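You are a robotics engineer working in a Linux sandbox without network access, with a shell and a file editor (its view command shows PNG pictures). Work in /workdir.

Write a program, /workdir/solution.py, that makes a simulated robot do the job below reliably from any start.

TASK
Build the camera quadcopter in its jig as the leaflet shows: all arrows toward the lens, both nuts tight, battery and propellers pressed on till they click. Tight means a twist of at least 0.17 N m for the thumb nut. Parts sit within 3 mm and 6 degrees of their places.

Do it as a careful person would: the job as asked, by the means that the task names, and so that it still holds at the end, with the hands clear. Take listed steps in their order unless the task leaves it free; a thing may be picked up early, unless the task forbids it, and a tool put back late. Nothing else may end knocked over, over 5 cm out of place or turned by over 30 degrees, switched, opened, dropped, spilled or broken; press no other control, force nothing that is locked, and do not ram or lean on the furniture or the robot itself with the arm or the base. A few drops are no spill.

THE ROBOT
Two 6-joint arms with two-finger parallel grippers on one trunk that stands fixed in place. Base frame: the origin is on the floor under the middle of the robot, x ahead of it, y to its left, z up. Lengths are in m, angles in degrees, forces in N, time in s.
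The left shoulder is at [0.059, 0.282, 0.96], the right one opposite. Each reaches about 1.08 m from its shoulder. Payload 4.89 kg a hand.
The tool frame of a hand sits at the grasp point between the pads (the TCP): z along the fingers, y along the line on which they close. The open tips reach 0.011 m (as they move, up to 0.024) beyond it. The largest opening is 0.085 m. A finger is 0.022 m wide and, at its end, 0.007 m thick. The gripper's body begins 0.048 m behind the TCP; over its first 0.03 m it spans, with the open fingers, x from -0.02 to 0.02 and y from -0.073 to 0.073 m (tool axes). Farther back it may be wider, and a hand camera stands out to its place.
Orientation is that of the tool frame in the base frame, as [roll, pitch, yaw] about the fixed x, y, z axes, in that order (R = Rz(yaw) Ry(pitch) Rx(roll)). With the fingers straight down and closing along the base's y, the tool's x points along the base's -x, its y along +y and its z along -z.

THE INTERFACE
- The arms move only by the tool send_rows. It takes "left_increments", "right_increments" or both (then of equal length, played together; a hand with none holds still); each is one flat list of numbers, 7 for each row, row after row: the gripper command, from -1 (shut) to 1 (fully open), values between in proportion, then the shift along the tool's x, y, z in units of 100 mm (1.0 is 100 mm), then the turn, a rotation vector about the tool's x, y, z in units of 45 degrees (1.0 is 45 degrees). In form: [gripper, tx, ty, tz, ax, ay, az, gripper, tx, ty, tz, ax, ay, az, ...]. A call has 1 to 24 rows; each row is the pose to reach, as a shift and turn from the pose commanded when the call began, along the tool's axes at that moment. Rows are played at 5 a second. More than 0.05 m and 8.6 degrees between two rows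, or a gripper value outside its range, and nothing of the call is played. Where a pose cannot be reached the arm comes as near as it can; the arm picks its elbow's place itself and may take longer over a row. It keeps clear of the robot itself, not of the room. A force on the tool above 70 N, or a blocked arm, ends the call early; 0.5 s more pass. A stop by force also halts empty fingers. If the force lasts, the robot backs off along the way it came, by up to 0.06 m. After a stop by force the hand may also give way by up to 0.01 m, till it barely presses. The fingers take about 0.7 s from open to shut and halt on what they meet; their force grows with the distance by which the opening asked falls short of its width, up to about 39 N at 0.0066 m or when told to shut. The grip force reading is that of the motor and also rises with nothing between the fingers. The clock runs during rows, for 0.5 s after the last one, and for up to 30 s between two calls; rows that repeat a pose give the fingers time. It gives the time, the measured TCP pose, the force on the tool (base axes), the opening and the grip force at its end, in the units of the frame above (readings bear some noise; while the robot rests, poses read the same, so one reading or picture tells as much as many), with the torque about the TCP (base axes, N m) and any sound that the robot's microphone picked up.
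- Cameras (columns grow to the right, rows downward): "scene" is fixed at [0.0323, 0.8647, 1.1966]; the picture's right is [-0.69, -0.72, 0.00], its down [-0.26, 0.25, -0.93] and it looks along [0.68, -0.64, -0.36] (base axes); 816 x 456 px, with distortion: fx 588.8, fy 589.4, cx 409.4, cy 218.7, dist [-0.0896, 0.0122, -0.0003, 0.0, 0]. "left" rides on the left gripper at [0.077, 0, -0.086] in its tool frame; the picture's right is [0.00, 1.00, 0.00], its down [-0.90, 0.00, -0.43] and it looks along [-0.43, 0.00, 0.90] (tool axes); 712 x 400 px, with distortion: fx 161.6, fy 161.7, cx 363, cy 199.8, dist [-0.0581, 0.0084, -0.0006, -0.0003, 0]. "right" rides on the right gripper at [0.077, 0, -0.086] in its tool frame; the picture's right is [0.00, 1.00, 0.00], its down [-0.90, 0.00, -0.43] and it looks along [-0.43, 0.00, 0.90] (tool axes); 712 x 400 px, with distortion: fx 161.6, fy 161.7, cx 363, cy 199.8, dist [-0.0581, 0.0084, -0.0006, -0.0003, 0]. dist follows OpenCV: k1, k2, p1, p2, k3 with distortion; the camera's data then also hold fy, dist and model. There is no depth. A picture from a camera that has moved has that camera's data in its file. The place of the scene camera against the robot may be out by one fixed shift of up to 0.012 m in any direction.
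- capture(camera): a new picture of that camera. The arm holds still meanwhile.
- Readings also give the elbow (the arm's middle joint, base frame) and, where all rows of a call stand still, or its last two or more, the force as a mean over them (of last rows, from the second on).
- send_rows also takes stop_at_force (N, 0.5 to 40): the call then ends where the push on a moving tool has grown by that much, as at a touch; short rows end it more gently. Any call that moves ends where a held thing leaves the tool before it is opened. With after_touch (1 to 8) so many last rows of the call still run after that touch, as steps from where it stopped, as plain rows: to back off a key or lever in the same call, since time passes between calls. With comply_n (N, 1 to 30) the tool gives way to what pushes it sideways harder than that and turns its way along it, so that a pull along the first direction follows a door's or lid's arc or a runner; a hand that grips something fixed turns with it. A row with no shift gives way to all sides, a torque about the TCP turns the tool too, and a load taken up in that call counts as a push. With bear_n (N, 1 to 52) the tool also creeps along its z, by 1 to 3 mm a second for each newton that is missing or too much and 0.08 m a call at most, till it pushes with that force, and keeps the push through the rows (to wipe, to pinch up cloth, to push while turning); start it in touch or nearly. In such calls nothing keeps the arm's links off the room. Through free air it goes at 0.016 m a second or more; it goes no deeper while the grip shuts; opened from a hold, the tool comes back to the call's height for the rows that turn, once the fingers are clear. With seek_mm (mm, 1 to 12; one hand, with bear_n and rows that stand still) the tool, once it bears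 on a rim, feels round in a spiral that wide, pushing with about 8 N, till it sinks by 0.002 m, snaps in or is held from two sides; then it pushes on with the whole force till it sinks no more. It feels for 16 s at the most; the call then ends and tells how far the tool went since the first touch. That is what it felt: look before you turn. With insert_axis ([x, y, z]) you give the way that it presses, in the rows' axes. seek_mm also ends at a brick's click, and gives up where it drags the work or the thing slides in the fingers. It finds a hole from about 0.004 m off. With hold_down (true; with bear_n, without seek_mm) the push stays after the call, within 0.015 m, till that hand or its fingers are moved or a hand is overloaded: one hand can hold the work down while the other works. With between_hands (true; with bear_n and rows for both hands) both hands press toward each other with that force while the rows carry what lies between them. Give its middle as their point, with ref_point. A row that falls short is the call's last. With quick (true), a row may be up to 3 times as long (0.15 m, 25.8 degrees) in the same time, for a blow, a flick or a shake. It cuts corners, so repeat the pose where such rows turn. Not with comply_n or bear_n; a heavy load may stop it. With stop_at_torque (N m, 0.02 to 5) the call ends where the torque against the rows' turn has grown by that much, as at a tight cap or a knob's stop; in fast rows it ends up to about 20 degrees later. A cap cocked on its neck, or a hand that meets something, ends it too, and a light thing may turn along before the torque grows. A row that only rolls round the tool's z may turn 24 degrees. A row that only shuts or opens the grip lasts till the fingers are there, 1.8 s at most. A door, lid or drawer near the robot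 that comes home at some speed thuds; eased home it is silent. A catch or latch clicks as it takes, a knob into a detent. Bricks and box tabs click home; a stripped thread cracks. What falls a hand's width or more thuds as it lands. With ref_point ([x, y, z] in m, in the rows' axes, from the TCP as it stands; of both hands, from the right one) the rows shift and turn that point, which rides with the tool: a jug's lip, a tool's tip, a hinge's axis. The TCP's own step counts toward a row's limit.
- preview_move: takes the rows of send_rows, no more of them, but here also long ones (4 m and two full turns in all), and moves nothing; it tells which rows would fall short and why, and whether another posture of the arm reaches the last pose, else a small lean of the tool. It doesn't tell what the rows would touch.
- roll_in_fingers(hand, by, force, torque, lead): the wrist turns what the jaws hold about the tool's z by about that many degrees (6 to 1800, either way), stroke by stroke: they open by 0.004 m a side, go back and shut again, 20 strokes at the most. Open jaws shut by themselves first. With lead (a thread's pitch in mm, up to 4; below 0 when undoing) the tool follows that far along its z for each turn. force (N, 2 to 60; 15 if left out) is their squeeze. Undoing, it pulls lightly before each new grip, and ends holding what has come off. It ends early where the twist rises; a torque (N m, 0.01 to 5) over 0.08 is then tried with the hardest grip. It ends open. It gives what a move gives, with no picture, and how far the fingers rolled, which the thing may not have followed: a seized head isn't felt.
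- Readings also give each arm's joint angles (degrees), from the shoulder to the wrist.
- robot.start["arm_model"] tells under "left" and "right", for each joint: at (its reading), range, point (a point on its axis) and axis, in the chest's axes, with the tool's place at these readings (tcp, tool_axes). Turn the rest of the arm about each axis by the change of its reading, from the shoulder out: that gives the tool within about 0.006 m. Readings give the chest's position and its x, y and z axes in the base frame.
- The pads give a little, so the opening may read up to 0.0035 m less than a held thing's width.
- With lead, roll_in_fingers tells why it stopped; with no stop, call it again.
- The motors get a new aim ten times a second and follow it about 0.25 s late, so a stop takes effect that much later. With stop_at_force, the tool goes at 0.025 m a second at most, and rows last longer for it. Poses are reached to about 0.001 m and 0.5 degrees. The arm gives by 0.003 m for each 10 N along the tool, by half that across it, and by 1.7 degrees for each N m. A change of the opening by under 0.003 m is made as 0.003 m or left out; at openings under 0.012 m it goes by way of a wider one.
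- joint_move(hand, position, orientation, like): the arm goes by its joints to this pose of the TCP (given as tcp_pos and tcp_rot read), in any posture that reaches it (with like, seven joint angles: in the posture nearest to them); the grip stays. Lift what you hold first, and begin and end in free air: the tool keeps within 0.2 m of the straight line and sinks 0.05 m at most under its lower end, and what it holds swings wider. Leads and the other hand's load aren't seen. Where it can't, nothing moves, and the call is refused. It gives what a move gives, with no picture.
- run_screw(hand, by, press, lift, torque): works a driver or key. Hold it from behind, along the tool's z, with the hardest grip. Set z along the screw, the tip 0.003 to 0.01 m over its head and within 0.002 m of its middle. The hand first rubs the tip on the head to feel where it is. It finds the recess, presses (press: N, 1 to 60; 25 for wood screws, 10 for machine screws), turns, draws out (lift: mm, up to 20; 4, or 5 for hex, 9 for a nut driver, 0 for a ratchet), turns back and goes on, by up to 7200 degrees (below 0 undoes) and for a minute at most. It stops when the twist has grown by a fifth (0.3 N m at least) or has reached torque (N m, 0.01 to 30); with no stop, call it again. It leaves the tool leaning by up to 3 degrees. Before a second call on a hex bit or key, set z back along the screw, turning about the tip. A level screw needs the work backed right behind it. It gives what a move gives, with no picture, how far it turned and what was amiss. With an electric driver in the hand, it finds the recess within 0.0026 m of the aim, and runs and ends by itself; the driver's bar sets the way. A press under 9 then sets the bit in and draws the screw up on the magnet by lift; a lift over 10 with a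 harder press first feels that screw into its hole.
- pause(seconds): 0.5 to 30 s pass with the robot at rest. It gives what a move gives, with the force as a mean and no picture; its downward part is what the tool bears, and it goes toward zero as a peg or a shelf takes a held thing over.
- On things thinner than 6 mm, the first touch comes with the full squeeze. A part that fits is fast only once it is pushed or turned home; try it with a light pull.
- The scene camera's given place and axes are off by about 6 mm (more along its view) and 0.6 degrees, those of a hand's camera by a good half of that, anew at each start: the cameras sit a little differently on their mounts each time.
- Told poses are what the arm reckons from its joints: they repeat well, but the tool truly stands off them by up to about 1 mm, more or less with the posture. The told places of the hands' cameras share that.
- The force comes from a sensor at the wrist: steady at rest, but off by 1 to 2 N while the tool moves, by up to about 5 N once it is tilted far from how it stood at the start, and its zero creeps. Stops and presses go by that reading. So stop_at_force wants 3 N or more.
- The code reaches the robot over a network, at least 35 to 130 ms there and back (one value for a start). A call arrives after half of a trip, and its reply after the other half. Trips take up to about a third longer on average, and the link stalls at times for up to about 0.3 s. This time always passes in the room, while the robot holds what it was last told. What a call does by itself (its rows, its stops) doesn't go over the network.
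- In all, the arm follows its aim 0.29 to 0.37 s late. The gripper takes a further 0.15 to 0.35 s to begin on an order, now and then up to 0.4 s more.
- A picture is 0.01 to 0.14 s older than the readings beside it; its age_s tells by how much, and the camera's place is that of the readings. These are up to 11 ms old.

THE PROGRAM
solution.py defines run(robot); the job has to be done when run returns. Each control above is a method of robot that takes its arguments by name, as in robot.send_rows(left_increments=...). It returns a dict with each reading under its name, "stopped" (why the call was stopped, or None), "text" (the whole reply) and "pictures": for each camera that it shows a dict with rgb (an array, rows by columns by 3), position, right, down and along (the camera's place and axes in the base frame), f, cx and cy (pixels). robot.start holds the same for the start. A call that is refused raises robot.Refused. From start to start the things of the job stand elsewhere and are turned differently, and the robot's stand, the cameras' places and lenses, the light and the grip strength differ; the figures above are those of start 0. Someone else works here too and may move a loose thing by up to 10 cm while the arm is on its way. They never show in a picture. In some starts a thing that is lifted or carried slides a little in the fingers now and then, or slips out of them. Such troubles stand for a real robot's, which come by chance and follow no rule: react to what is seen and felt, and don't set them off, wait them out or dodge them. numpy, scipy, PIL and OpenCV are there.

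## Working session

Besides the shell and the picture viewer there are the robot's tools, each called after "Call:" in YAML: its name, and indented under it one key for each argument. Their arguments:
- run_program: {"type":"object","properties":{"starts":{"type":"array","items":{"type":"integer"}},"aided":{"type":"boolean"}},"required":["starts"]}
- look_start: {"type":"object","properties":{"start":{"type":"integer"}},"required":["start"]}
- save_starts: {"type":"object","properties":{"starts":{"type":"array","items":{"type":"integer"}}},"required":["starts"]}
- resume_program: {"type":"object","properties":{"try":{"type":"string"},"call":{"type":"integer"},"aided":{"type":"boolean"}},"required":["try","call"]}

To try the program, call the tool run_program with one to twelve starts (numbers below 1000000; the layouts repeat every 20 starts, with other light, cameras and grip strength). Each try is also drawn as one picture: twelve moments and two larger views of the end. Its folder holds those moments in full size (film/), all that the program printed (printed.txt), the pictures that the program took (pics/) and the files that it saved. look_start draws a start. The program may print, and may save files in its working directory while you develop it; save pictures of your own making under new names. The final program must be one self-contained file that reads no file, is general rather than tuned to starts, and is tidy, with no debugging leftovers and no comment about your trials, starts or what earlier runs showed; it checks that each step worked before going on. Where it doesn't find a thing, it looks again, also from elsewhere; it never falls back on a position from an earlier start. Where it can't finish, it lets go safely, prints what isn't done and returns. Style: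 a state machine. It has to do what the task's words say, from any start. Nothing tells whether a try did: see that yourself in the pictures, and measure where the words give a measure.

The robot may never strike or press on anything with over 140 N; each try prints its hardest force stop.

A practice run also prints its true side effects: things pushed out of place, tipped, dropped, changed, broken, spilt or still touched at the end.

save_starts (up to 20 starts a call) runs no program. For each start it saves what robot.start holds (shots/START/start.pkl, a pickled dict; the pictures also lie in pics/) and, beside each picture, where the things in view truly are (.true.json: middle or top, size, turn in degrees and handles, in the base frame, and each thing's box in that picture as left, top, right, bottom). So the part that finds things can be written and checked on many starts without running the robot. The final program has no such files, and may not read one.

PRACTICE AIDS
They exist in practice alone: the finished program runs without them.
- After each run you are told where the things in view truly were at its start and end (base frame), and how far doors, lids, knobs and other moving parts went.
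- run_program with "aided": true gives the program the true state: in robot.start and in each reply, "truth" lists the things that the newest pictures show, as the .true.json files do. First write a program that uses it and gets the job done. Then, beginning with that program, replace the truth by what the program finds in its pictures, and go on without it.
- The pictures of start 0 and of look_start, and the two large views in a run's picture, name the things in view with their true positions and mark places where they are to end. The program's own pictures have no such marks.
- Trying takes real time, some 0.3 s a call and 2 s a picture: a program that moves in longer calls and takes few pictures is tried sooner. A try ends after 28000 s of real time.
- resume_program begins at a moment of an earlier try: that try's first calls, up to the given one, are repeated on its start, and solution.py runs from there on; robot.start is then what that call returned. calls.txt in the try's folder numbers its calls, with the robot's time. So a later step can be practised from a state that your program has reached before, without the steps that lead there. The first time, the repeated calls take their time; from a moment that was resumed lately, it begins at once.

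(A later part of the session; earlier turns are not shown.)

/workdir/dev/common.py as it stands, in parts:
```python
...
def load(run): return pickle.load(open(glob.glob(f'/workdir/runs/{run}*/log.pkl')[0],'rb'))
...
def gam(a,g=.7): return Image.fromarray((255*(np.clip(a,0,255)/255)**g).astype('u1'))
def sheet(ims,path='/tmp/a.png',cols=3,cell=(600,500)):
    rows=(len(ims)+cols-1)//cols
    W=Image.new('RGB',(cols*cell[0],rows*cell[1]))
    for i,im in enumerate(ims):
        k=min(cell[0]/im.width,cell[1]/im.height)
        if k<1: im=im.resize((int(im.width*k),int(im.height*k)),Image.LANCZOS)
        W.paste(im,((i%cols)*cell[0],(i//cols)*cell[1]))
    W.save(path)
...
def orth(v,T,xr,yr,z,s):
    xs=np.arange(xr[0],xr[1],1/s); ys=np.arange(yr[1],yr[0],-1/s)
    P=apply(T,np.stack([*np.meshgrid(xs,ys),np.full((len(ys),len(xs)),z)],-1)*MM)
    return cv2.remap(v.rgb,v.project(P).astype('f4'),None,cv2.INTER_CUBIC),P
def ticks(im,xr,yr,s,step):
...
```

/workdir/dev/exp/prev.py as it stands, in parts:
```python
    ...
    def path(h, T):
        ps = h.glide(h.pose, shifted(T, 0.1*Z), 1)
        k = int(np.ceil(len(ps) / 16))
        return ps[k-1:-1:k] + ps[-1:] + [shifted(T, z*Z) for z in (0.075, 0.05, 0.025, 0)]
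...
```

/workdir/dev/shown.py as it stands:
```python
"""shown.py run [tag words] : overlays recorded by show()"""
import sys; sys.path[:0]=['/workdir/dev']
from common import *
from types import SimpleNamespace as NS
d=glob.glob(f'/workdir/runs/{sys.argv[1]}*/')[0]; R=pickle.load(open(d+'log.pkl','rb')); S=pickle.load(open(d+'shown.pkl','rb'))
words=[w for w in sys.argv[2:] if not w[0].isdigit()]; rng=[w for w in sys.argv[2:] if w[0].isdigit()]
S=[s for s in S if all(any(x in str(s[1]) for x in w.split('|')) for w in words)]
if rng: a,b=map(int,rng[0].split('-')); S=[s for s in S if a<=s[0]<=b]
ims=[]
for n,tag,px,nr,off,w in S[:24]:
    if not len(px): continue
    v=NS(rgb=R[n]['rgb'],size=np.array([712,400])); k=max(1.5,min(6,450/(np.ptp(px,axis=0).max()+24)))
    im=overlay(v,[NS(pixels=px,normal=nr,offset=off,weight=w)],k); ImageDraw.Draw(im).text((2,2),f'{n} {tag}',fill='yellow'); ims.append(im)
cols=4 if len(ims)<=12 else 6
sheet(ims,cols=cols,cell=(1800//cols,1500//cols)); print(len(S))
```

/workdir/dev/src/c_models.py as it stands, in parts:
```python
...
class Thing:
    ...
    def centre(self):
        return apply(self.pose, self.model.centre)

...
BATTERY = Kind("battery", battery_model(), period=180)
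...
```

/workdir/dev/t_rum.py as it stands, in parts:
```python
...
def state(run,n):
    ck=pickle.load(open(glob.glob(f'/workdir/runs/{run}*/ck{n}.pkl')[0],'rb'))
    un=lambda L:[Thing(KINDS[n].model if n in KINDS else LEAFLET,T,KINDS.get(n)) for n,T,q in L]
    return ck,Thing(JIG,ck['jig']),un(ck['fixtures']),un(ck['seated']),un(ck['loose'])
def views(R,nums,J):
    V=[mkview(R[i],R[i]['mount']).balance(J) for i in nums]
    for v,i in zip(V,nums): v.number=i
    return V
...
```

```bash
cd /workdir && python dev/shown.py 044_start211 battery 372-398 && sed -n 1,157p dev/src/c_models.py
```

```text
23
from c_hand_shape import *  # DEV


# ---------------------------------------------------------------- the kit (mm; +x toward the lens, +z up)

CORNERS = [(1, 1), (-1, 1), (-1, -1), (1, -1)]
STUD, MOTOR = 44, 110


def pin(x, y, radius, low, high):
    return prism(circle(x, y, radius)[::6], low, high, "metal", edges="")


def jig_model():
    solids = [prism(oblong(-100, 100, -100, 100, 12.4), 0, 6, "grey", step=6),
              prism(oblong(-60, 84, -32.5, 32.5), 6, 14, "grey", edges=""),
              prism(oblong(-56, 80, -28.3, 28.3, 5), 14, 18, "dark", edges="t", step=3),
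              *arrow(58.2, 65.6, 74, 2.55, 7.1, 18)]
    for side in (-1, 1):
        solids += [prism(oblong(x0, x1, 28.5 * side, 32.5 * side), 14, 21, "grey", edges="")
                   for x0, x1 in ((51, 79), (-60, -48))]
        solids += [prism(oblong(12 + 68.3 * side, 12 + 72.3 * side, -21, 21), 14, 21, "grey", edges=""),
                   pin(STUD * side, 0, 3, 18, 72)]
    for i, j in CORNERS:
        solids.append(prism(circle(77.78 * i, 77.78 * j, 14), 6, 18, "white", step=2))
        solids += [pin(r * i * 0.7071, r * j * 0.7071, 2.3, 18, 27.5) for r in (20, 36)]
    return Model(solids)


def arm_model():
    return Model([prism(oblong(13.3, 100, -7.9, 7.9, 1.5), 0, 10.3, "dark", bevel=0.4),
                  prism(circle(MOTOR, 0, 15.5), 0, 10.3, "dark", bevel=0.4),
                  prism(circle(MOTOR, 0, 14.7), 10.3, 27.5, "dark", edges="tw"),
                  prism(oblong(52.4, 59.6, -8.45, 8.45), 9.7, 11.1, "white", edges="t", step=1),
                  mark(circle(20, 0, 2.55), 10.3, "hole"), mark(circle(36, 0, 2.55), 10.3, "hole"),
                  pin(MOTOR, 0, 13, 27.5, 29), pin(MOTOR, 0, 5, 29, 31), pin(MOTOR, 0, 2.5, 31, 44)])


def clamp_model():
    walls = [oblong(53, 79.1, 10.7, 13.3), oblong(53, 79.1, -13.3, -10.7),
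             oblong(53, 55.6, -13.3, 13.3), oblong(76.5, 79.1, -13.3, 13.3)]
    return Model([prism(oblong(-56, 80, -28.1, 28.1, 6.5), 0, 3, "grey", "metal", edges="t", step=2),
                  *[mark(circle(STUD * side, 0, 3.15), 3, "hole") for side in (-1, 1)],
                  *[prism(wall, 3, 11.2, "blue", bevel=0.5) for wall in walls],
                  *[pin(15.25 * i, 15.25 * j, 1.65, 3, 24) for i, j in CORNERS]])


def board_model(colour):
    return Model([prism(oblong(-20.1, 20.1, -20.1, 20.1, 3.5), 0, 9.3, colour, bevel=0.3),
                  *[mark(circle(15.25 * i, 15.25 * j, 1.85), 9.3, "hole") for i, j in CORNERS],
                  *arrow(-3.9, 3.7, 12.7, 2.8, 7.7, 9.3)])


def camera_model():
    lens = frame(turn(Y, 90), (0, 0, 13.7 * MM))
    return Model([prism(oblong(-9.75, 9.75, -9.8, 9.8, 1.2), 0, 22, "dark", bevel=1, step=1),
                  mark([(-2.9, -7), (2.7, -5.6), (2.7, 4.4), (0.5, 6.7), (-2.9, 6.7)], 22, "white"),
                  prism(circle(0, 0, 5), 9.75, 13.8, "dark", place=lens, edges="w"),
                  prism(circle(0, 0, 6.5), 13.8, 20.1, "dark", place=lens, bevel=0.5, step=1),
                  mark(circle(0, 0, 6.2), 20.1, "grey", place=lens), mark(circle(0, 0, 3.9), 20.14, "dark", place=lens)])


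def sleeve_model():
    return Model([prism(circle(0, 0, 6.35), 0, 26.3, "yellow", bevel=0.3, step=1),
                  mark(circle(0, 0, 3.15), 26.3, "hole"), mark(circle(0, 0, 3.15), 0, "hole", facing=-1)])


def nut_model():
    return Model([prism(circle(0, 0, 12), 4, 14, "red", bevel=0.3, step=1), prism(circle(0, 0, 7), 0, 4, "red", edges="bw", step=1),
                  mark(circle(0, 0, 3.1), 14, "hole"), mark(circle(0, 0, 3.1), 0, "hole", facing=-1)])


def deck_model():
    solids = [prism(oblong(-56, 73.6, -18.2, 18.2, 6), 0, 3.2, "dark", step=2, bevel=0.3),
              *arrow(59.1, 64.4, 71.1, 2.1, 6, 3.2)]
    for side in (-1, 1):
        solids += [mark(circle(STUD * side, 0, 3.2), 3.2, "hole"),
                   prism(oblong(-17.6, 17.6, 15.2 * side, 18.3 * side), 3.2, 11.2, "blue", bevel=0.7),
                   prism(oblong(29.5 * side, 32.6 * side, -10.8, 10.8), 3.2, 7, "blue", bevel=0.7)]
    return Model(solids)


def battery_model():
    lettering = [mark(oblong(-22, 22, 12, 18), 14.6, "dark", edges=False, place=frame(turn(Z, yaw) @ turn(X, 90))) for yaw in (0, 180)]
    return Model([prism(oblong(-24.5, 24.5, -14.6, 14.6), 0, 22.7, "yellow", bevel=1), *lettering,
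                  *[prism(oblong(24.5 * side, 28.2 * side, -14.6, 14.6), 0, 22.7, "dark", bevel=1) for side in (-1, 1)]])


def propeller_model(colour, hand):
    # Along a blade: the radius, then how far aside and how high its leading and its trailing edge lie.
    stations = [(6.5, 3.3, 6.7, -2.6, 3.3), (12, 4.9, 7.1, -3.9, 3.2), (18, 7.2, 7.6, -5.8, 2.8), (25, 8.2, 7.6, -6.9, 2.5),
                (33, 7.6, 7.2, -6.5, 3), (41, 6.2, 6.4, -5.4, 3.7), (47, 4.4, 5.9, -4.1, 4.3), (51.3, 1, 5, -1, 5)]
    solids = [prism(circle(0, 0, 7), 0, 13, colour, step=1),
              mark(circle(0, 0, 2.55), 13, "hole"), mark(circle(0, 0, 2.55), 0, "hole", facing=-1)]
    for side in (-1, 1):
        chords = np.array([[(r * side, y1 * side * hand, z1), (r * side, y2 * side * hand, z2)]
                           for r, y1, z1, y2, z2 in stations])
        for inner, outer in itertools.pairwise(chords):
            piece = lump([point + lift * Z for point in (*inner, *outer) for lift in (-0.3, 0.3)], colour)
            piece.rims = np.array([np.r_[(a + (b - a) * share) * MM, unit(b - a), np.zeros(6)]
                                   for a, b in zip(inner, outer) for share in (1 / 6, 1 / 2, 5 / 6)])
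            solids.append(piece)
    return Model(solids)


def rails(colour, edges):
    return [prism(oblong(x - 4.7, x + 4.7, -70, 70), 4, 13, colour, edges=edges) for x in (-40, 30)]


def tray_model(length, width, height, fittings):
    return Model([prism(oblong(-length, length, -width, width), 0, height, "pink", step=5, bevel=0.5), *fittings])


RAILS = Model(rails("white", "t"))
JIG = jig_model()
LEAFLET = Model([lump([(x, y, z) for y in (-216, 216) for x, z in ((5, 0), (-115, 272), (-175, 272), (-200, 0))], "white")])
UNSEEN = Model([lump([(x, y, z) for y in (-300, 300) for x, z in ((-140, 0), (-210, 272), (-440, 272), (-440, 0))], "white")])


class Kind:
    """One sort of thing: how many there are, and which turns leave it, or only its outline, as it was."""

    def __init__(self, name, model, count=1, period=360, square=False, reversible=False):
        self.name, self.model, self.count, self.period = name, model, count, period
        self.spins = range(0, 360, period or 20)
        self.lookalikes = [frame(turn(Z, yaw)) for yaw in range(0, 360, 90 if square else 360)]
        self.ends = [np.eye(4)] + [frame(turn(X, 180), 2 * model.centre)] * reversible
        self.twins = [end @ frame(turn(Z, yaw)) for end in self.ends for yaw in self.spins]


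class Thing:
    """A model at a pose."""

    def __init__(self, model, pose, kind=None):
        self.model, self.pose, self.kind = model, pose, kind
        self.quality, self.doubtful, self.placed = 1.0, False, (None, None)

    @property
    def centre(self):
        return apply(self.pose, self.model.centre)

    @property
    def skin(self):
        if self.placed[0] is not self.pose:
            self.placed = self.pose, apply(self.pose, self.model.skin)
        return self.placed[1]

    def gap(self, points):
        return self.model.gap(apply(inverse(self.pose), points))


REST = Kind("plate rest", tray_model(74, 74, 4, rails("pink", "")), period=90)
TRAYS = [Kind("propeller board", tray_model(114, 33.7, 8, [pin(x, 0, 2.5, 8, 15) for x in (-84, -28, 28, 84)]), period=180), REST,
         Kind("hardware board", tray_model(44.7, 44.7, 8, [pin(28 * i, 28 * j, 2.5, 8, 15) for i, j in CORNERS]), period=90)]
ARM = Kind("motor arm", arm_model(), 4)
CLAMP = Kind("clamp plate", clamp_model())
DECK = Kind("top deck", deck_model())
```

View /tmp/a.png

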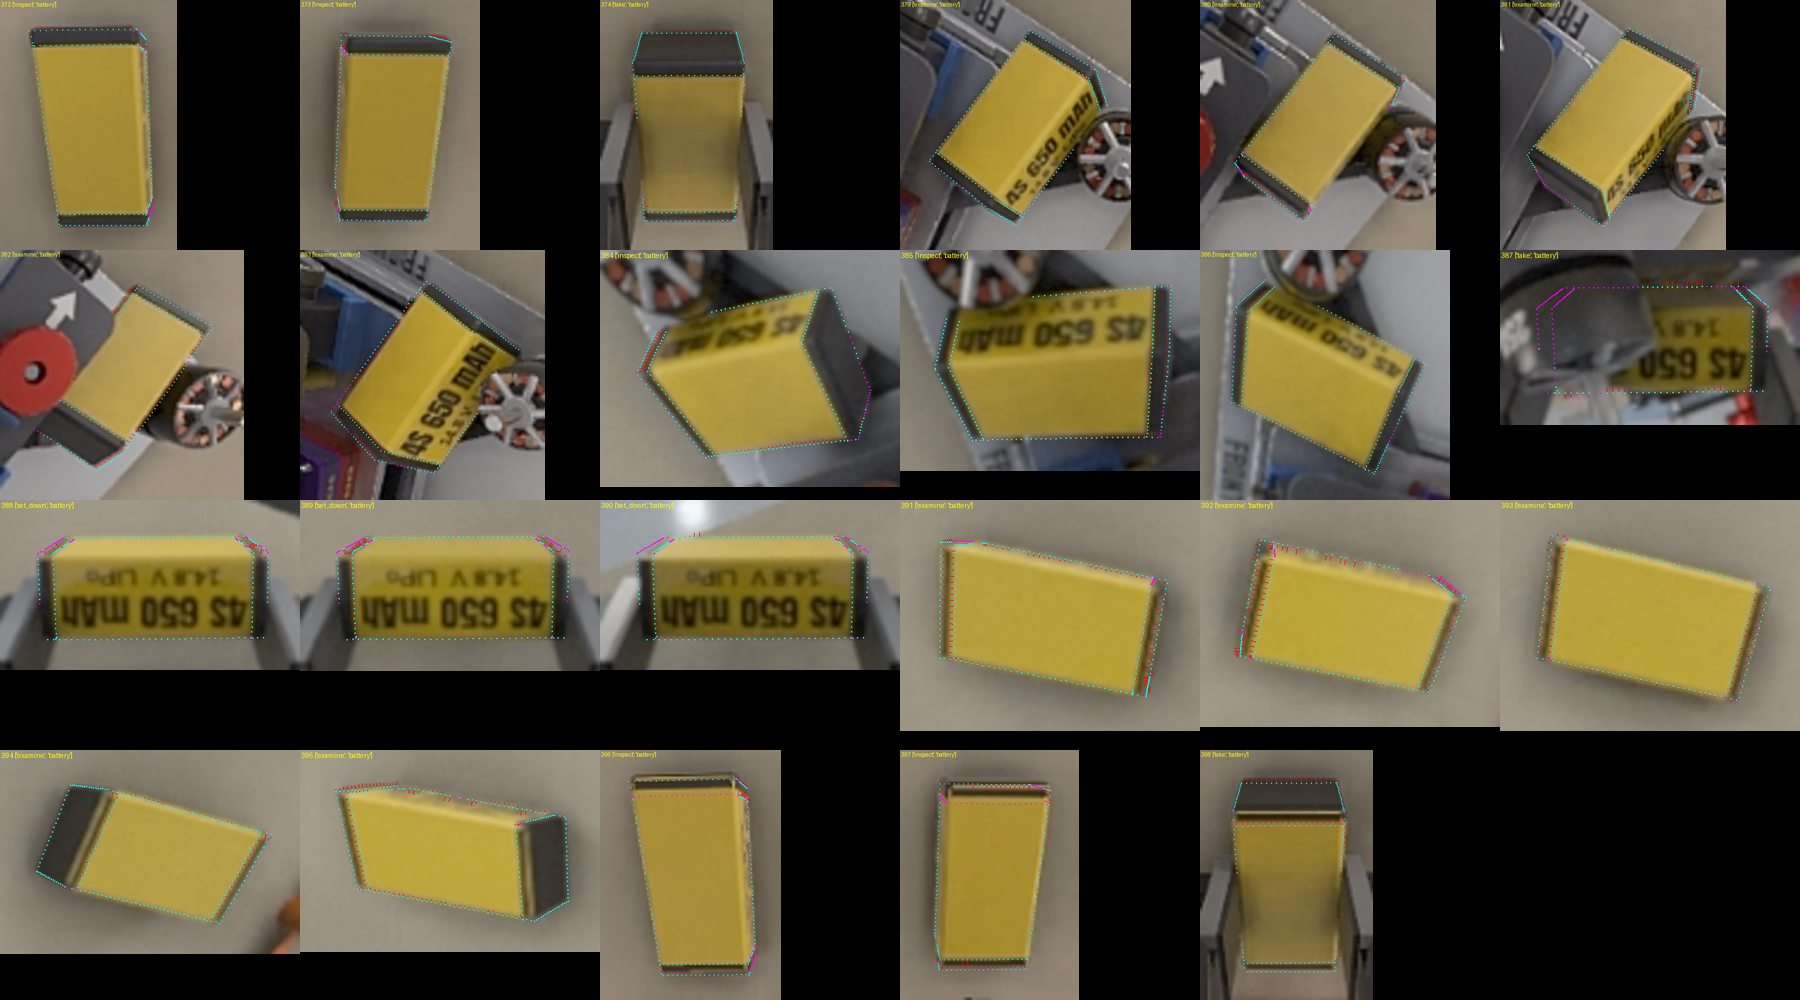

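```bash
cd /workdir && cat > /tmp/v4.py <<'EOF'
import sys; sys.path[:0]=['/workdir/dev']
from t_rum import *
import re
run='044_start211'; R=load(run)
cks=sorted(int(re.findall(r'ck(\d+)',f)[0]) for f in glob.glob(f'/workdir/runs/{run}*/ck*.pkl'))
for n in cks:
    ck,jig,fx,se,lo=state(run,n)
    b=[t for t in lo if t.kind is BATTERY]
    if b and abs(b[0].centre[1]-.2248)<.0005: break
T=b[0].pose; print(n,b[0].centre)
V=views(R,range(391,399),jig.pose); ims=[]
for v in V[:5]+V[5:7]:
    im,P=orth(v,T,(-34,34),(-19,19),22.7,12); ims.append(ticks(gam(im),(-34,34),(-19,19),12,4))
sheet(ims[:6],cols=2,cell=(816,456))
EOF
python /tmp/v4.py; cat dev/src/b_solids.py
```

```text
1187 [0.617 0.225 0.751]
from a_geometry import *  # DEV


# ---------------------------------------------------------------- solids that models are made of

class Solid:
    """A convex piece of a model, with the edges that a picture can show of it."""

    def __init__(self, vertices, colour, side_colour=None, axis=Z, bevel=0.0):
        self.vertices, self.colour, self.axis, self.bevel = vertices, colour, axis, bevel
        self.side_colour = side_colour or colour
        planes = ConvexHull(vertices).equations
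        self.planes = planes[np.unique(np.round(planes * [1e3, 1e3, 1e3, 1e6]), axis=0, return_index=True)[1]]
        self.face_kind = np.rint(self.planes[:, :3] @ axis).astype(int)
        self.low, self.high = vertices.min(0), vertices.max(0)
        self.centre = (self.low + self.high) / 2
        self.radius = np.linalg.norm(vertices - self.centre, axis=1).max()
        self.rims = np.zeros((0, 12))
        self.wall = None
        self.is_mark, self.is_pin = False, colour == "metal" and np.median(self.high - self.low) < 8 * MM

    def moved(self, pose):
        rotation = pose[:3, :3]
        solid = Solid(apply(pose, self.vertices), self.colour, self.side_colour, rotation @ self.axis, self.bevel)
        solid.rims = (self.rims.reshape(-1, 3) @ rotation.T).reshape(-1, 12) + np.r_[pose[:3, 3], np.zeros(9)]
        solid.wall, solid.is_mark = self.wall and (*self.wall[:3], pose @ self.wall[3]), self.is_mark
        return solid

    def hit(self, eye, rays):
        """Distance along each unit ray to this solid (inf where it misses), and the face met."""
        slope = rays @ self.planes[:, :3].T
        height = self.planes[:, :3] @ eye + self.planes[:, 3]
        slope[np.abs(slope) < 1e-12] = 1e-12
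        crossing = -height / slope
        entry = np.where(slope < 0, crossing, -np.inf)
        face = entry.argmax(1)
        near = entry[np.arange(len(rays)), face]
        far = np.where(slope > 0, crossing, np.inf).min(1)
        return np.where((near < far) & (near > 0), near, np.inf), self.face_kind[face]

    def gap(self, points):
        """A lower bound of each point's distance from this solid, below zero inside it."""
        return (points @ self.planes[:, :3].T + self.planes[:, 3]).max(1)

    def edges(self, eye):
        """Rows of point, tangent and the two faces' normals: the rims and the wall's outline."""
        if self.wall is None:
            return self.rims
        outline, low, high, place = self.wall
        spot = apply(inverse(place), eye)[:2]
        ahead, spokes = outline.mean(0) - spot, outline - spot
        bearing = np.arctan2(ahead[0] * spokes[:, 1] - ahead[1] * spokes[:, 0], spokes @ ahead)
        if np.ptp(bearing) > np.pi * 0.9:
            return self.rims
        count = max(1, int((high - low) / (1.2 * MM)))
        levels = low + (np.arange(count) + 0.5) / count * (high - low)
        points = np.array([[*outline[i], z] for i in (bearing.argmin(), bearing.argmax()) for z in levels])
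        rows = np.zeros((len(points), 12))
        rows[:, :3], rows[:, 3:6] = apply(place, points), self.axis
        return np.vstack([self.rims, rows])


def spaced(outline, step):
    """Evenly spaced points along a closed outline, with the direction at each."""
    sides = np.roll(outline, -1, 0) - outline
    ends = np.cumsum(np.linalg.norm(sides, axis=1))
    count = max(12, int(ends[-1] / step))
    along = (np.arange(count) + 0.5) / count * ends[-1]
    index = np.searchsorted(ends, along)
    direction = unit(sides[index])
    return outline[index] + sides[index] - direction * (ends[index] - along)[:, None], direction


def prism(outline, low, high, colour, side_colour=None, edges="tbw", bevel=0.0, place=None, step=1.5):
    """An anticlockwise outline drawn up along z (mm). edges: t(op rim), b(ottom rim), w(all)."""
    outline, low, high = np.asarray(outline, float) * MM, low * MM, high * MM
    place = np.eye(4) if place is None else place
    coarse = cv2.approxPolyDP((outline / MM).astype(np.float32), 0.12, True)[:, 0].astype(float) * MM
    corners = np.array([[x, y, z] for x, y in coarse for z in (low, high)])
    solid = Solid(apply(place, corners), colour, side_colour, place[:3, 2], bevel * MM)
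    points, direction = spaced(outline, step * MM)
    for letter, level, up in (("t", high, 1), ("b", low, -1)):
        if letter in edges:
            rows = np.zeros((len(points), 4, 3))
            rows[:, 0, :2], rows[:, 0, 2], rows[:, 1, :2] = points, level, direction
            rows[:, 2, :2], rows[:, 3, 2] = direction[:, ::-1] * [1, -1], up
            rows = rows @ place[:3, :3].T
            rows[:, 0] += place[:3, 3]
            solid.rims = np.vstack([solid.rims, rows.reshape(-1, 12)])
    if "w" in edges:
        solid.wall = outline, low, high, place
    return solid


def circle(x, y, radius):
    angles = np.linspace(0, 2 * np.pi, 48, endpoint=False)
    return np.c_[x + radius * np.cos(angles), y + radius * np.sin(angles)]


def oblong(x0, x1, y0, y1, corner=0.0):
    (x0, x1), (y0, y1) = sorted((x0, x1)), sorted((y0, y1))
    centres = [(x1 - corner, y1 - corner), (x0 + corner, y1 - corner),
               (x0 + corner, y0 + corner), (x1 - corner, y0 + corner)]
    sweep = np.linspace(0, np.pi / 2, 6 if corner else 1)
    return np.array([[x + corner * np.cos(a), y + corner * np.sin(a)]
                     for i, (x, y) in enumerate(centres) for a in sweep + i * np.pi / 2])


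def mark(outline, level, colour, facing=1, edges=True, place=None):
    """Something flat on a face: print, or the mouth of a hole."""
    low, high = sorted((level, level + 0.03 * facing))
    solid = prism(outline, low, high, colour, edges="tb"[facing < 0] if edges else "", place=place, step=0.9)
    solid.is_mark = True
    return solid


def arrow(tail, neck, tip, stem, head, level):
    return [mark(oblong(tail, neck + 0.3, -stem, stem), level, "white"),
            mark([(neck, -head), (tip, 0), (neck, head)], level, "white")]


def lump(points, colour):
    return Solid(np.asarray(points, float) * MM, colour)


class Model:
    """A rigid thing, made of convex solids."""

    def __init__(self, solids):
        self.solids = solids
        self.bulk = [s for s in solids if not s.is_mark]
        self.vertices = np.vstack([s.vertices for s in self.bulk])
        self.centres = np.array([s.centre for s in solids])
        self.radii = np.array([s.radius for s in solids])
        self.centre = (self.vertices.min(0) + self.vertices.max(0)) / 2
        self.radius = np.linalg.norm(self.vertices - self.centre, axis=1).max()
        self.core = np.vstack([s.centre + share * (s.vertices[::1 + len(s.vertices) // 9] - s.centre)
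                               for s in self.bulk for share in (0.25, 0.65)])
        self.two_tone = np.array([s.is_mark or s.colour != s.side_colour for s in solids])
        self.palette = np.array([[s.colour, s.side_colour, s.colour] for s in solids] + [[""] * 3])

    def cast(self, eye, rays):
        """For unit rays in the model's frame: distance, solid (-1: none) and kind of face met first."""
        depth = np.full(len(rays), np.inf)
        which, face = np.full(len(rays), -1), np.zeros(len(rays), int)
        offsets = self.centres - eye
        close = (offsets ** 2).sum(1) - (rays @ offsets.T) ** 2 < self.radii ** 2
        for i in np.flatnonzero(close.any(0)):
            rows = np.flatnonzero(close[:, i])
            distance, kind = self.solids[i].hit(eye, rays[rows])
            nearer = distance < depth[rows]
            rows = rows[nearer]
            depth[rows], which[rows], face[rows] = distance[nearer], i, kind[nearer]
        return depth, which, face

    def colours(self, which, face):
        return self.palette[which, face + 1]

    def edges(self, eye):
        """All edge rows as seen from the eye, and the solid that each belongs to."""
        rows = [s.edges(eye) for s in self.solids]
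        return np.vstack(rows), np.repeat(np.arange(len(rows)), [len(r) for r in rows])

    def gap(self, points):
        """A lower bound of each point's distance from the model, its thin pins aside."""
        return np.min([s.gap(points) for s in self.bulk if not s.is_pin], axis=0)

    def nearest(self, points, enough):
        """The least gap between the model and any of the points, counted up to enough."""
        least = enough
        for solid in self.bulk if len(points) else ():
            close = points[((points > solid.low - max(least, 0)) & (points < solid.high + max(least, 0))).all(1)]
            least = min(least, solid.gap(close).min(initial=least))
        return least

    def skin(self):
        """Points all over the model's surface."""
        step = max(2 * MM, self.radius / 45)
        points = []
        for solid in self.bulk:
            for a, b, c in solid.vertices[ConvexHull(solid.vertices).simplices]:
                count = int(np.linalg.norm([b - a, c - b, a - c], axis=1).max() / step * 1.5) + 1
                i, j = np.triu_indices(count + 1)
                points.append(a + np.outer(i, b - a) / count + np.outer(count - j, c - a) / count)
        points = np.vstack(points)
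        return points[np.unique(np.round(points / step), axis=0, return_index=True)[1]]

    def patches(self):
        """For each colour that the model shows, some points of its surface that have it."""
        chance, points, colours = np.random.default_rng(0), [], []
        for eye in self.centre + unit(chance.normal(size=(40, 3))):
            rays = unit(chance.uniform(self.vertices.min(0), self.vertices.max(0), (400, 3)) - eye)
            depth, which, face = self.cast(eye, rays)
            points.append(eye + rays[which >= 0] * depth[which >= 0, None])
            colours.append(self.colours(which, face)[which >= 0])
        points, colours = np.vstack(points), np.concatenate(colours)
        counts = {colour: np.sum(colours == colour) ** 0.7 for colour in sorted(set(colours) - {"metal", "hole"})}
        return {colour: chance.choice(points[colours == colour], 1 + int(90 * count / sum(counts.values())))
                for colour, count in counts.items()}

    def facets(self):
        """The hull's facets, each as its normal over its distance from the centre of mass, and the one it topples to."""
        middle = np.average([s.centre for s in self.bulk], 0, [ConvexHull(s.vertices).volume for s in self.bulk])
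        planes = ConvexHull(self.vertices - middle).equations
        poles = planes[:, :3] / -planes[:, 3:]
        onto = (poles @ poles.T).argmax(1)
        for _ in range(6):
            onto = onto[onto]
        return poles, poles[onto], middle

    def settled(self, downs):
        """For directions that point down as the model is let go on a table: those that do once it has come to rest."""
        poles, ends, _ = self.facets
        return unit(ends[(downs @ poles.T).argmax(-1)])

    def stature(self, downs):
        """How high the centre of mass stands over a table with these directions pointing down."""
        return (downs @ (self.vertices - self.facets[2]).T).max(-1)
```

View /tmp/a.png

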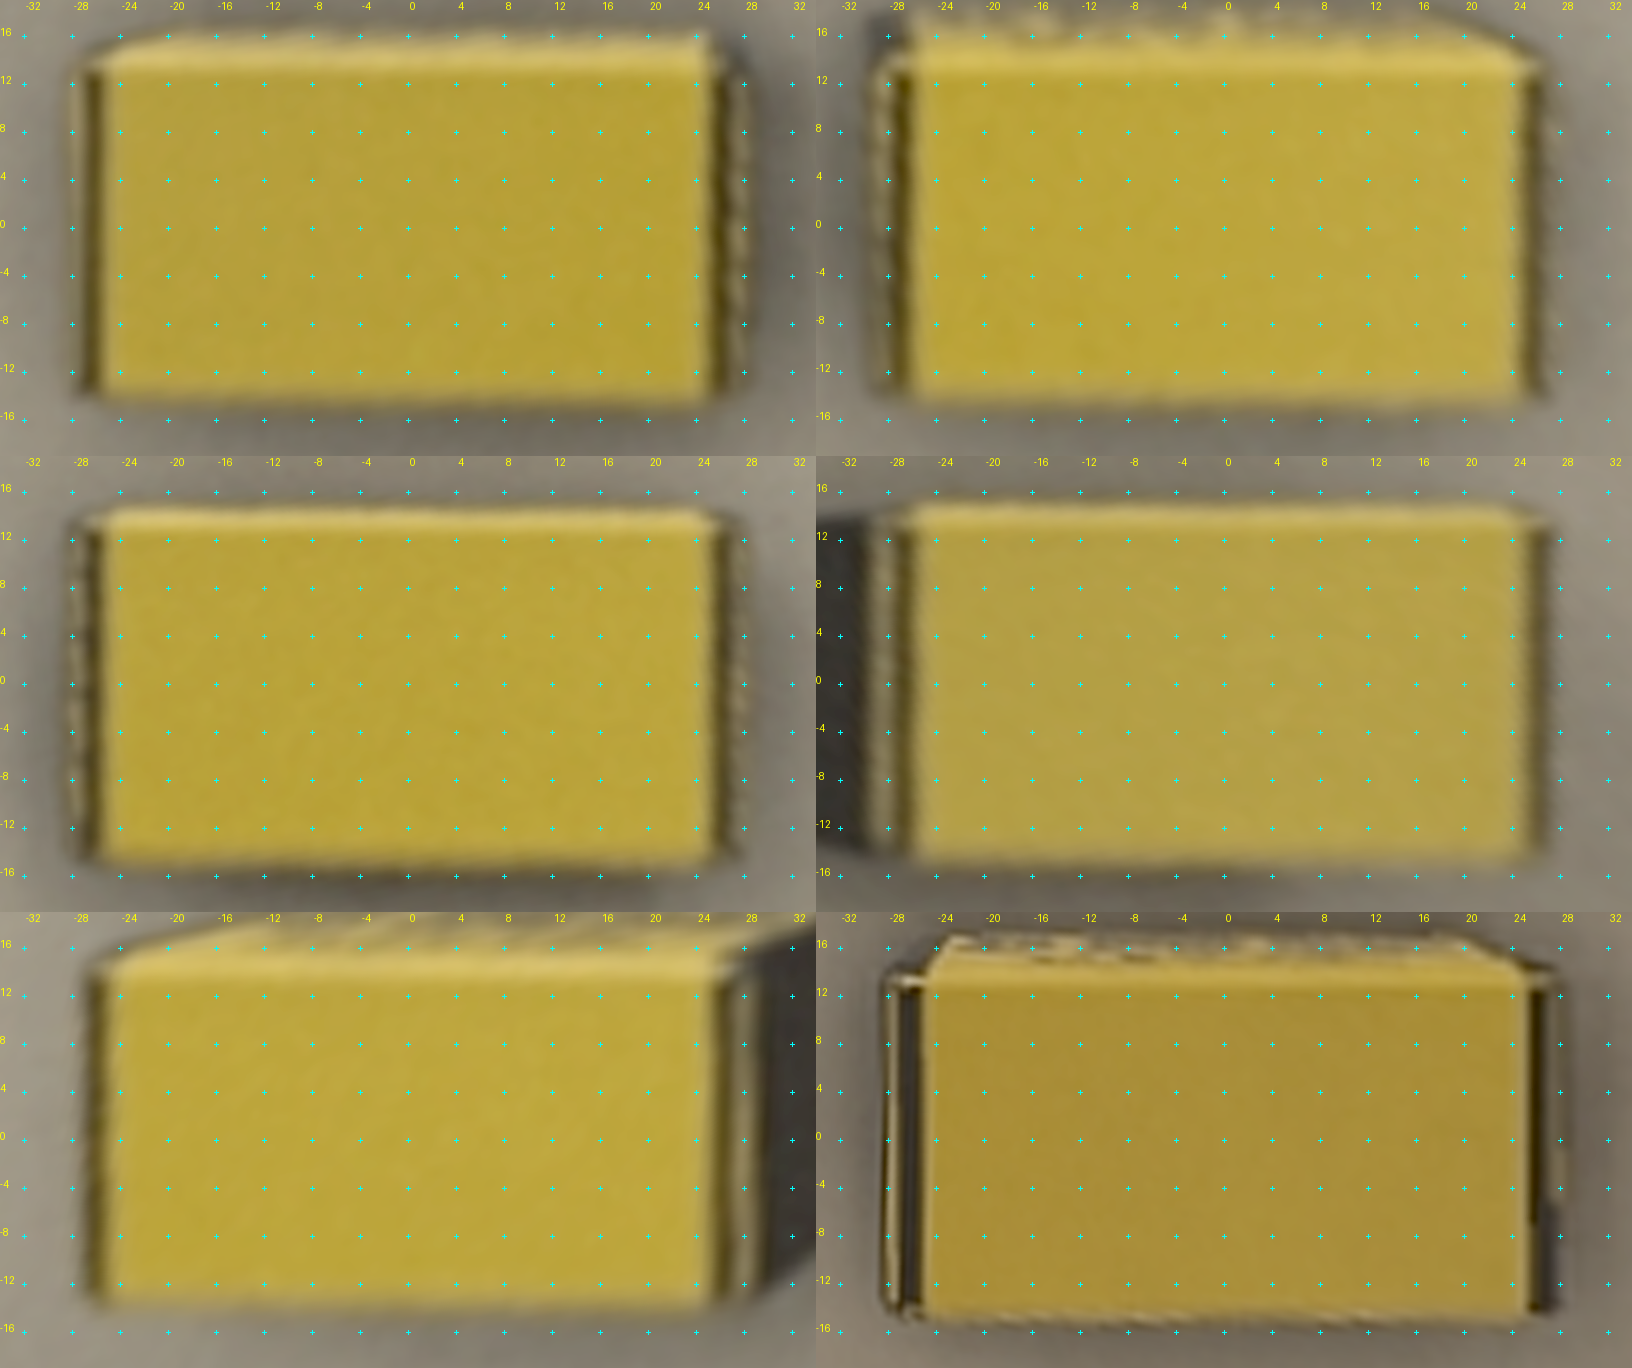

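```bash
cd /workdir && sed -n 876,902p runs/044_start211/log.txt | cut -c1-260; python dev/sum.py 044 | cut -c1-2600 | grep -v "start206"
```

```text
== choose t=2453 call=1156 cpu=718
choose battery relay left 12.97 0 [ 0.71 -0.01  0.78] [0.65 0.12 0.76] tilts [145.  40.  49.  65.]
== take t=2453 call=1156 cpu=718
down [-0.25 -0.07 -0.3  -0.1  -0.23  0.07] [ 2.8  1.6 -1.2]
shut 58.0 56.4 [ 2.6  1.8 -1. ] 28.0
hold [ 0.95  0.08  0.68  0.56 -1.95 -0.39] sight [ 1.38  0.08  0.7   0.56 -0.71 -0.42] 0.34
== set_down t=2463 call=1161 cpu=718
slide [ 0.42 -0.14 -0.81 -0.04 -3.18  0.1 ] px 1.04 [0.8  0.66 0.65 0.47 0.43 0.41 0.66 0.41 0.39]
   > 1165 send_rows {'stop_at_force': 3.5} stopped in row 12 (left hand): F
set [-0.34 -0.21  5.62  0.16  0.09  0.21] [ 5.5  2.  -0.3]
SETBACK the battery does not get down to the table here
== recover t=2476 call=1166 cpu=720
   > 1167 pause {'seconds': 1} 
== set_down t=2478 call=1167 cpu=720
slide [ 0.23 -0.1  -0.22 -0.02 -0.9   0.03] px 0.34 [0.73 0.6  0.41 0.4  0.4  0.4  0.62 0.62 0.61]
   > 1170 send_rows {'stop_at_force': 3.5} stopped in row 8 (left hand): F
set [ 0.42 -0.68 10.92  0.06 -0.09  0.07] [ 4.1  2.9 -1. ]
SETBACK the battery does not get down to the table here
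== recover t=2484 call=1171 cpu=720
   > 1172 pause {'seconds': 1} 
== set_down t=2486 call=1172 cpu=721
slide [ 0.04 -0.07 -0.13 -0.03 -0.28  0.06] px 0.14 [0.84 0.69 0.55 0.43 0.43 0.43 0.69 0.68 0.67]
   > 1175 send_rows {'stop_at_force': 3.5} stopped in row 12 (left hand): F
set [-0.49 -0.13  4.62  0.01 -0.35  0.11] [4.6 1.  1.2]
== choose t=2496 call=1177 cpu=721
CHECKPOINT 1177 seated 13
== examine t=2496 call=1177 cpu=721
044_start205 t=1420 calls=708 86:spacer sl:relay | 214:clamp pla:seek+33>-1(0.4) | 340:spacer sl:seek+29>+0(0.6) | 379:thumb nut:relay | 405:thumb nut:first+10.4>+5.6 | 537:orange pr:seek+12>+1(1.7) | 548:orange pr:REGRIP | 561:orange pr:REGRIP | 598:green pro:REGRIP | 637:orange pr:REGRIP | 648:orange pr:REGRIP | 662:green pro:tilts [14.  0. 14.  0.] | 668:green pro:tilts [13.  0. 13.  0.] | 686:green pro:REGRIP | 697:green pro:REGRIP
044_start207 t=1860 calls=1025 86::examined green propeller [841.69 165.38 747.29] 94.7 0.67 5 | 101:spacer sl:relay | 255:speed con:!!speed controller slipped out of fingers | 267:speed con:examined speed controller [783.43  18.66 789.29] 53.07 0.67  | 277:speed con:tilts [53.  0. 29. 24.] | 286:speed con:tilts [53.  0. 29. 24.] | 286:speed con:relay | 291:speed con:slide [-0.06  0.07  2.17  0.   -0.51 -0.  ] px1.6 | 296:speed con:examined speed controller [659.05  39.22 743.62] 0.0 0.77 5 | 343:flight ca:first+4.9>+0.4 | 383:spacer sl:!!spacer sleeve slipped out of fingers | 399:spacer sl:SEARCH | found 10 minq 0.52 | 454:spacer sl:examined spacer sleeve [658.08  78.68 745.43] 88.96 0.81 5 | 482:spacer sl:seek+41>+29(0.8) | 482:spacer sl:seek+29>+1(1.6) | 494:spacer sl:tilts [89.  0. 44. 45.] | 501:spacer sl:tilts [89.  0. 45. 45.] | 501:spacer sl:relay | 511:spacer sl:examined spacer sleeve [659.55  79.87 752.12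] 0.0 0.81 5 | 539:spacer sl:seek+29>+0(0.7) | 566:top deck:first+2.8>+0.1 | 639:thumb nut:relay | 664:thumb nut:first+10.5>+6.0 | 715:battery f:!!battery slipped out of fingers | 730:battery f:SEARCH | found 5 minq 0.51 | 775:battery f:examined battery [ 690.97 -105.89  750.32] 0.0 0.53 5 | 785:battery f:remeas battery q0.43 d0 | 823:orange pr:seek+12>+1(2.5) | 834:orange pr:REGRIP | 856:green pro:slide [-0.25  0.21 -0.89  0.07 -0.46  0.38] px1.0 | 878:orange pr:!!orange propeller slipped out of fingers | 894:orange pr:examined orange propeller [847.49  92.99 752.28] 90.61 0.77  | 904:orange pr:tilts [91. 40.  2. 50.] | 910:orange pr:tilts [91. 40.  3. 50.] | 910:orange pr:relay | 915:orange pr:slide [-1.29e+00 -9.00e-02  9.60e-01  1.00e-02 -1.10e+01 -6.00e-02] px1.4 | Traceback (most recent call last): | 915:orange pr:!!row 1 steps farther than a row can; nothing moved | 924:orange pr:examined orange propeller [670.32 120.14 745.47] 0.0 0.78 5 | 943:orange pr:slide [ 0.02 -0.11 -1.87  0.02 -1.21 -0.59] px1.6 | 956:orange pr:PRESS | 964:orange pr:REGRIP | 977:green pro:tilts [95. 40.  7. 50.] | 983:green pro:tilts [96. 40.  7. 50.] | 983:green pro:relay | 988:green pro:slide [-1.11  0.12 -0.03 -0.   -0.04  0.01] px1.1 | 993:green pro:examined green propeller [664.83 119.44 745.47] 0.0 0.7 5
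044_start208 t=1518 calls=747 97::examined motor arm [533.74 178.31 762.4 ] 0.0 0.64 5 | 268:flight ca:!!flight camera slipped out of fingers | 283:flight ca:examined flight camera [643.97  61.32 780.  ] 2.49 0.51 5 | 296:flight ca:remeas flight q0.47 d1 | 362:spacer sl:seek+29>+0(0.9) | 385:spacer sl:seek+29>+0(1.5) | 415:top deck:seek+13>+1(2.6) | 527:battery f:!!battery slipped out of fingers | 542:battery f:examined battery [681.66 186.79 758.58] 3.28 0.62 5 | 586:orange pr:!!orange propeller slipped out of fingers | 601:orange pr:examined orange propeller [734.84  43.71 775.69] 89.29 0.76  | 611:orange pr:tilts [89. 10. 72. 50.] | 618:orange pr:tilts [89. 40. 19. 50.] | 618:orange pr:relay | 629:orange pr:examined orange propeller [534.62 219.94 746.9 ] 0.0 0.77 5 | 688:green pro:REGRIP
044_start209 t=1689 calls=957 78::examined thumb nut [ 551.89 -291.8   749.96] 44.66 0.7 5 | 95:orange pr:relay | 152:green pro:tilts [13.  0. 13.  0.] | 159:green pro:tilts [14.  0. 14.  0.] | 159:green pro:relay | 181:motor arm:!!motor arm slipped out of fingers | 198:motor arm:examined motor arm [599.55  21.2  774.79] 7.82 0.62 5 | 286:clamp pla:seek+32>-1(0.5) | 309:speed con:first+3.0>+3.0 | 309:speed con:seek+3>+3(1.5) | 309:speed con:first+3.2>+3.1 | 316:speed con:slide [ 0.25  0.03  1.81 -0.02  0.67  0.09] px1.6 | 342:flight ca:first+6.3>+0.3 | 363:flight co:!!flight controller slipped out of fingers | 378:flight co:examined flight controller [497.68 -27.95 743.97] 0.0 0.69 5 | 426:spacer sl:seek+29>+0(1.1) | 451:spacer sl:seek+30>+1(0.4) | 490:thumb nut:!!thumb nut slipped out of fingers | 506:thumb nut:examined thumb nut [ 464.38 -547.59  746.32] 0.0 0.74 5 | 564:thumb nut:tilts [45.  0. 45.  0.] | 570:thumb nut:tilts [44.  0. 44.  0.] | 626:battery f:slide [ 0.4  -0.11  0.23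 -0.02 -2.66  0.01] px0.9 | 630:battery f:first+9.9>+8.7 | 630:battery f:seek+9>+7(1.1) | 664:orange pr:REGRIP | 675:orange pr:REGRIP | 696:green pro:!!green propeller slipped out of fingers | 712:green pro:SEARCH | found 3 minq 0.69 | 755:green pro:examined green propeller [519.49 -86.55 759.01] 17.34 0.72 5 | 792:green pro:REGRIP | 805:green pro:REGRIP | 829:orange pr:!!orange propeller slipped out of fingers | 844:orange pr:examined orange propeller [705.21  -9.12 759.82] 21.37 0.84  | 854:orange pr:tilts [21.  0. 11. 12.] | 863:orange pr:tilts [21.  0. 21.  0.] | 881:orange pr:REGRIP | 892:green pro:tilts [17.  0. 17.  0.] | 901:green pro:tilts [23.  0. 33. 12.] | 906:green pro:!!green propeller slipped out of fingers | 921:green pro:examined green propeller [520.    -8.91 747.53] 16.3 0.78 5 | 931:green pro:tilts [16.  0. 16.  0.] | 937:green pro:tilts [16.  0. 16.  0.] | 942:green pro:slide [-0.06 -0.2   0.7  -0.04 13.48 -0.21] px4.6 | 946:green pro:seek+14>+1(0.8)
044_start210 t=2054 calls=1071 90:motor arm:!!motor arm slipped out of fingers | 105:motor arm:examined motor arm [726.25  34.54 768.81] 5.17 0.6 5 | 115:orange pr:remeas orange q0.55 d9 | 135:motor arm:slide [ 1.4  -0.   -0.94  0.   -0.21  0.04] px1.3 | 159:motor arm:!!motor arm slipped out of fingers | 174:motor arm:examined motor arm [673.87  -6.42 757.03] 84.4 0.5 5 | 228:motor arm:tilts [84.  0. 24. 60.] | 228:motor arm:remeas motor q0.45 d1 | 228:motor arm:remeas orange q0.77 d6 | 235:motor arm:tilts [83.  0. 23. 60.] | 235:motor arm:relay | 235:motor arm:holdq0.33 | 240:motor arm:slide [-0.66  0.07 -0.3   0.04  1.84 -0.1 ] px0.7 | 246:motor arm:examined motor arm [570.06 298.5  761.46] 0.0 0.68 5 | 268:motor arm:!!motor arm slipped out of fingers | 284:motor arm:examined motor arm [669.47 122.83 783.81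] 24.94 0.42 5 | 294:motor arm:tilts [25.  0. 25.  0.] | 294:motor arm:remeas motor q0.39 d0 | 300:motor arm:tilts [25.  0. 25.  0.] | 345:clamp pla:!!clamp plate slipped out of fingers | 361:clamp pla:SEARCH | 361:clamp pla:remeas flight q0.29 d0 | found 14 minq 0.52 | 439:clamp pla:examined clamp plate [561.62 147.4  777.43] 36.5 0.64 5 | 449:clamp pla:examined flight camera [547.33 194.63 750.46] 0.0 0.45 5 | 459:clamp pla:tilts [36.  0. 36.  0.] | 459:clamp pla:verify[1.8, 1.9, -0.2, 0.4, -0.6, -3.5, 0.32, 0.17, 0.32] | 475:clamp pla:tilts [36.  0. 36.  0.] | 481:clamp pla:tilts [36.  0. 36.  0.] | 490:clamp pla:seek+33>+0(0.9) | 509:spacer sl:relay | 588:spacer sl:remeas battery q0.48 d0 | 601:spacer sl:seek+40>+29(1.7) | 601:spacer sl:seek+29>+0(1.1) | 629:spacer sl:seek+29>-0(0.9) | 657:top deck:first+3.5>+1.0 | 676:thumb nut:!!thumb nut slipped out of fingers | 691:thumb nut:examined thumb nut [579.28 222.66 751.51] 90.58 0.84 5 | 749:thumb nut:tilts [91. 60. 18. 15.] | 756:thumb nut:tilts [91. 60. 18. 15.] | 756:thumb nut:relay | 766:thumb nut:examined thumb nut [539.58 220.44 746.46] 0.0 0.77 5 | 882:orange pr:REGRIP | 893:orange pr:REGRIP | 916:green pro:!!green propeller slipped out of fingers | 931:green pro:examined green propeller [686.79 177.22 751.99] 0.22 0.81 5 | 963:green pro:REGRIP | 978:green pro:REGRIP | 991:orange pr:tilts [14.  0. 14.  0.] | 997:orange pr:tilts [14.  0. 14.  0.] | 1006:orange pr:seek+14>+2(2.1) | 1017:orange pr:REGRIP | 1031:orange pr:REGRIP | 1045:green pro:tilts [18.  0. 18.  0.] | 1051:green pro:tilts [17.  0. 17.  0.] | 1060:green pro:seek+13>+1(2.0)
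044_start211 t=2887 calls=1428 89:motor arm:!!motor arm slipped out of fingers | 105:motor arm:examined motor arm [887.72   8.89 768.23] 0.62 0.51 5 | 124:motor arm:slide [-0.11  0.03  0.06 -0.    1.08  0.04] px0.7 | 149:motor arm:!!motor arm slipped out of fingers | 164:motor arm:examined motor arm [ 745.04 -106.49  789.71] 24.37 0.43 5 | 174:motor arm:tilts [24.  0. 24.  0.] | 174:motor arm:remeas motor q0.46 d1 | 180:motor arm:tilts [24.  0. 24.  0.] | 189:motor arm:seek+8>+1(1.0) | 272:clamp pla:!!clamp plate slipped out of fingers | 289:clamp pla:examined clamp plate [804.63  81.63 762.05] 21.63 0.78 5 | 303:clamp pla:tilts [22.  0. 22.  0.] | 303:clamp pla:verify[-0.6, 0.4, -0.1, 0.1, 0.3, 0.2, 0.32, 0.32, 0.36] | 321:clamp pla:tilts [22.  0. 22.  0.] | 321:clamp pla:remeas spacer q0.0 d0 | 327:clamp pla:tilts [22.  0. 22.  0.] | 336:clamp pla:seek+27>-3(1.5) | 388:flight ca:first+5.3>+0.0 | 406:flight co:!!flight controller slipped out of fingers | 422:flight co:examined flight controller [810.34 -20.24 781.85] 20.75 0.65 | 432:flight co:tilts [21.  0. 21.  0.] | 442:flight co:tilts [20.  0. 20.  0.] | 484:spacer sl:remeas spacer q0.41 d2 | 490:spacer sl:remeas spacer q0.45 d5 | 497:orange pr:remeas spacer q0.48 d2 | 503:spacer sl:tilts [13. 13.  0. 13.] | 547:spacer sl:examined spacer sleeve [802.1   56.31 740.83] 12.76 0.45 5 | 557:spacer sl:tilts [13. 13. 30. 31.] | 557:spacer sl:remeas spacer q0.41 d6 | 563:spacer sl:tilts [20. 20.  0. 20.] | 592:spacer sl:examined spacer sleeve [803.35  56.53 741.07] 11.43 0.44 5 | 602:spacer sl:remeas spacer q0.41 d5 | 613:spacer sl:remeas spacer q0.47 d8 | 624:orange pr:remeas spacer q0.46 d2 | 668:spacer sl:examined spacer sleeve [805.99  54.66 740.73] 17.26 0.52 5 | 678:orange pr:remeas spacer q0.19 d24 | 688:orange pr:relay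 | 688:orange pr:!!fingers did not close on orange propeller as they should | 694:orange pr:remeas spacer q0.19 d10 | 703:spacer sl:tilts [17. 17. 30. 43.] | 703:spacer sl:remeas spacer q0.42 d5 | 709:orange pr:relay | 719:spacer sl:tilts [14.  0.  5. 12.] | 719:spacer sl:remeas spacer q0.03 d14 | 735:spacer sl:examined spacer sleeve [630.19  29.94 741.21] 2.98 0.45 5 | 745:orange pr:remeas spacer q0.49 d2 | 749:orange pr:relay | 759:spacer sl:remeas spacer q0.0 d0 | 771:spacer sl:SEARCH | found 9 minq 0.58 | 824:spacer sl:examined spacer sleeve [ 765.33 -158.52  749.78] 73.65 0.66  | 834:spacer sl:tilts [74. 15. 31. 30.] | 840:spacer sl:tilts [75. 15. 32. 30.] | 840:spacer sl:relay | 850:spacer sl:examined spacer sleeve [610.46  45.44 752.81] 0.0 0.74 5 | 869:spacer sl:!!spacer sleeve
044_start212 t=1541 calls=772 86::examined green propeller [738.27 399.51 747.74] 95.48 0.72 5 | 149:motor arm:!!motor arm slipped out of fingers | 164:motor arm:examined motor arm [803.51 -17.35 779.75] 20.85 0.42 5 | 174:motor arm:tilts [21.  0.  9. 12.] | 174:motor arm:remeas motor q0.43 d0 | 183:motor arm:tilts [21.  0. 10. 12.] | 183:motor arm:holdq0.29 | 200:motor arm:remeas motor q0.01 d9 | 215:motor arm:examined motor arm [1020.43  313.44  761.42] 0.0 0.65 5 | 231:motor arm:holdq0.31 | 371:spacer sl:seek+40>+0(1.4) | 391:spacer sl:!!spacer sleeve slipped out of fingers | 407:spacer sl:examined spacer sleeve [649.1  -42.92 758.61] 0.4 0.78 5 | 426:spacer sl:slide [ 1.18  0.04 -0.45 -0.02  3.63  0.01] px1.0 | 430:spacer sl:seek+29>+0(0.9) | 457:top deck:seek+14>+0(1.4) | 480:thumb nut:first+9.2>+5.4 | 528:thumb nut:!!thumb nut slipped out of fingers | 545:thumb nut:examined thumb nut [735.35  66.7  752.51] 179.54 0.84 5 | 555:thumb nut:tilts [180. 100.  60.  20.] | 561:thumb nut:tilts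 [177. 100.  61.  20.] | 561:thumb nut:relay | 571:thumb nut:examined thumb nut [557.5   38.19 751.39] 90.21 0.85 5 | 581:thumb nut:tilts [90. 60. 18. 15.] | 587:thumb nut:tilts [90. 60. 17. 15.] | 587:thumb nut:relay | 597:thumb nut:examined thumb nut [549.96  45.03 746.42] 0.0 0.78 5 | 621:thumb nut:first+10.2>+5.6 | 672:battery f:!!battery slipped out of fingers | 689:battery f:examined battery [612.66  76.71 768.63] 53.72 0.54 5 | 702:battery f:tilts [54.  0. 54.  0.] | 708:battery f:tilts [54.  0. 54.  0.] | 708:battery f:!!there is no clear way for left hand | 710:battery f:tilts [54.  0. 54.  0.] | 716:battery f:tilts [54.  0. 54.  0.] | 716:battery f:!!there is no clear way for left hand | 718:battery f:tilts [54.  0. 54.  0.] | 724:battery f:tilts [54.  0. 54.  0.] | 724:battery f:!!there is no clear way for left hand | 726:battery f:tilts [54.  0. 54.  0.] | 732:battery f:tilts [54.  0. 54.  0.] | 732:battery f:!!there is no clear way for left hand | 734:battery f:tilts [54.  0. 54.  0.] | 740:battery f:tilts [54.  0. 54.  0.] | 740:battery f:!!there is no clear way for left hand | 742:battery f:tilts [54.  0. 54.  0.] | 748:battery f:tilts [54.  0. 54.  0.] | 748:battery f:!!there is no clear way for left hand | 750:battery f:tilts [54.  0. 54.  0.] | 756:battery f:tilts [54.  0. 54.  0.] | 756:battery f:!!there is no clear way for left hand | 758:battery f:tilts [54.  0. 54.  0.] | 764:battery f:tilts [54.  0. 54.  0.] | 764:battery f:!!there is no clear way for left hand | 766:battery f:tilts [54.  0. 54.  0.] | 772:battery f:tilts [54.  0. 54.  0.] | 772:
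```

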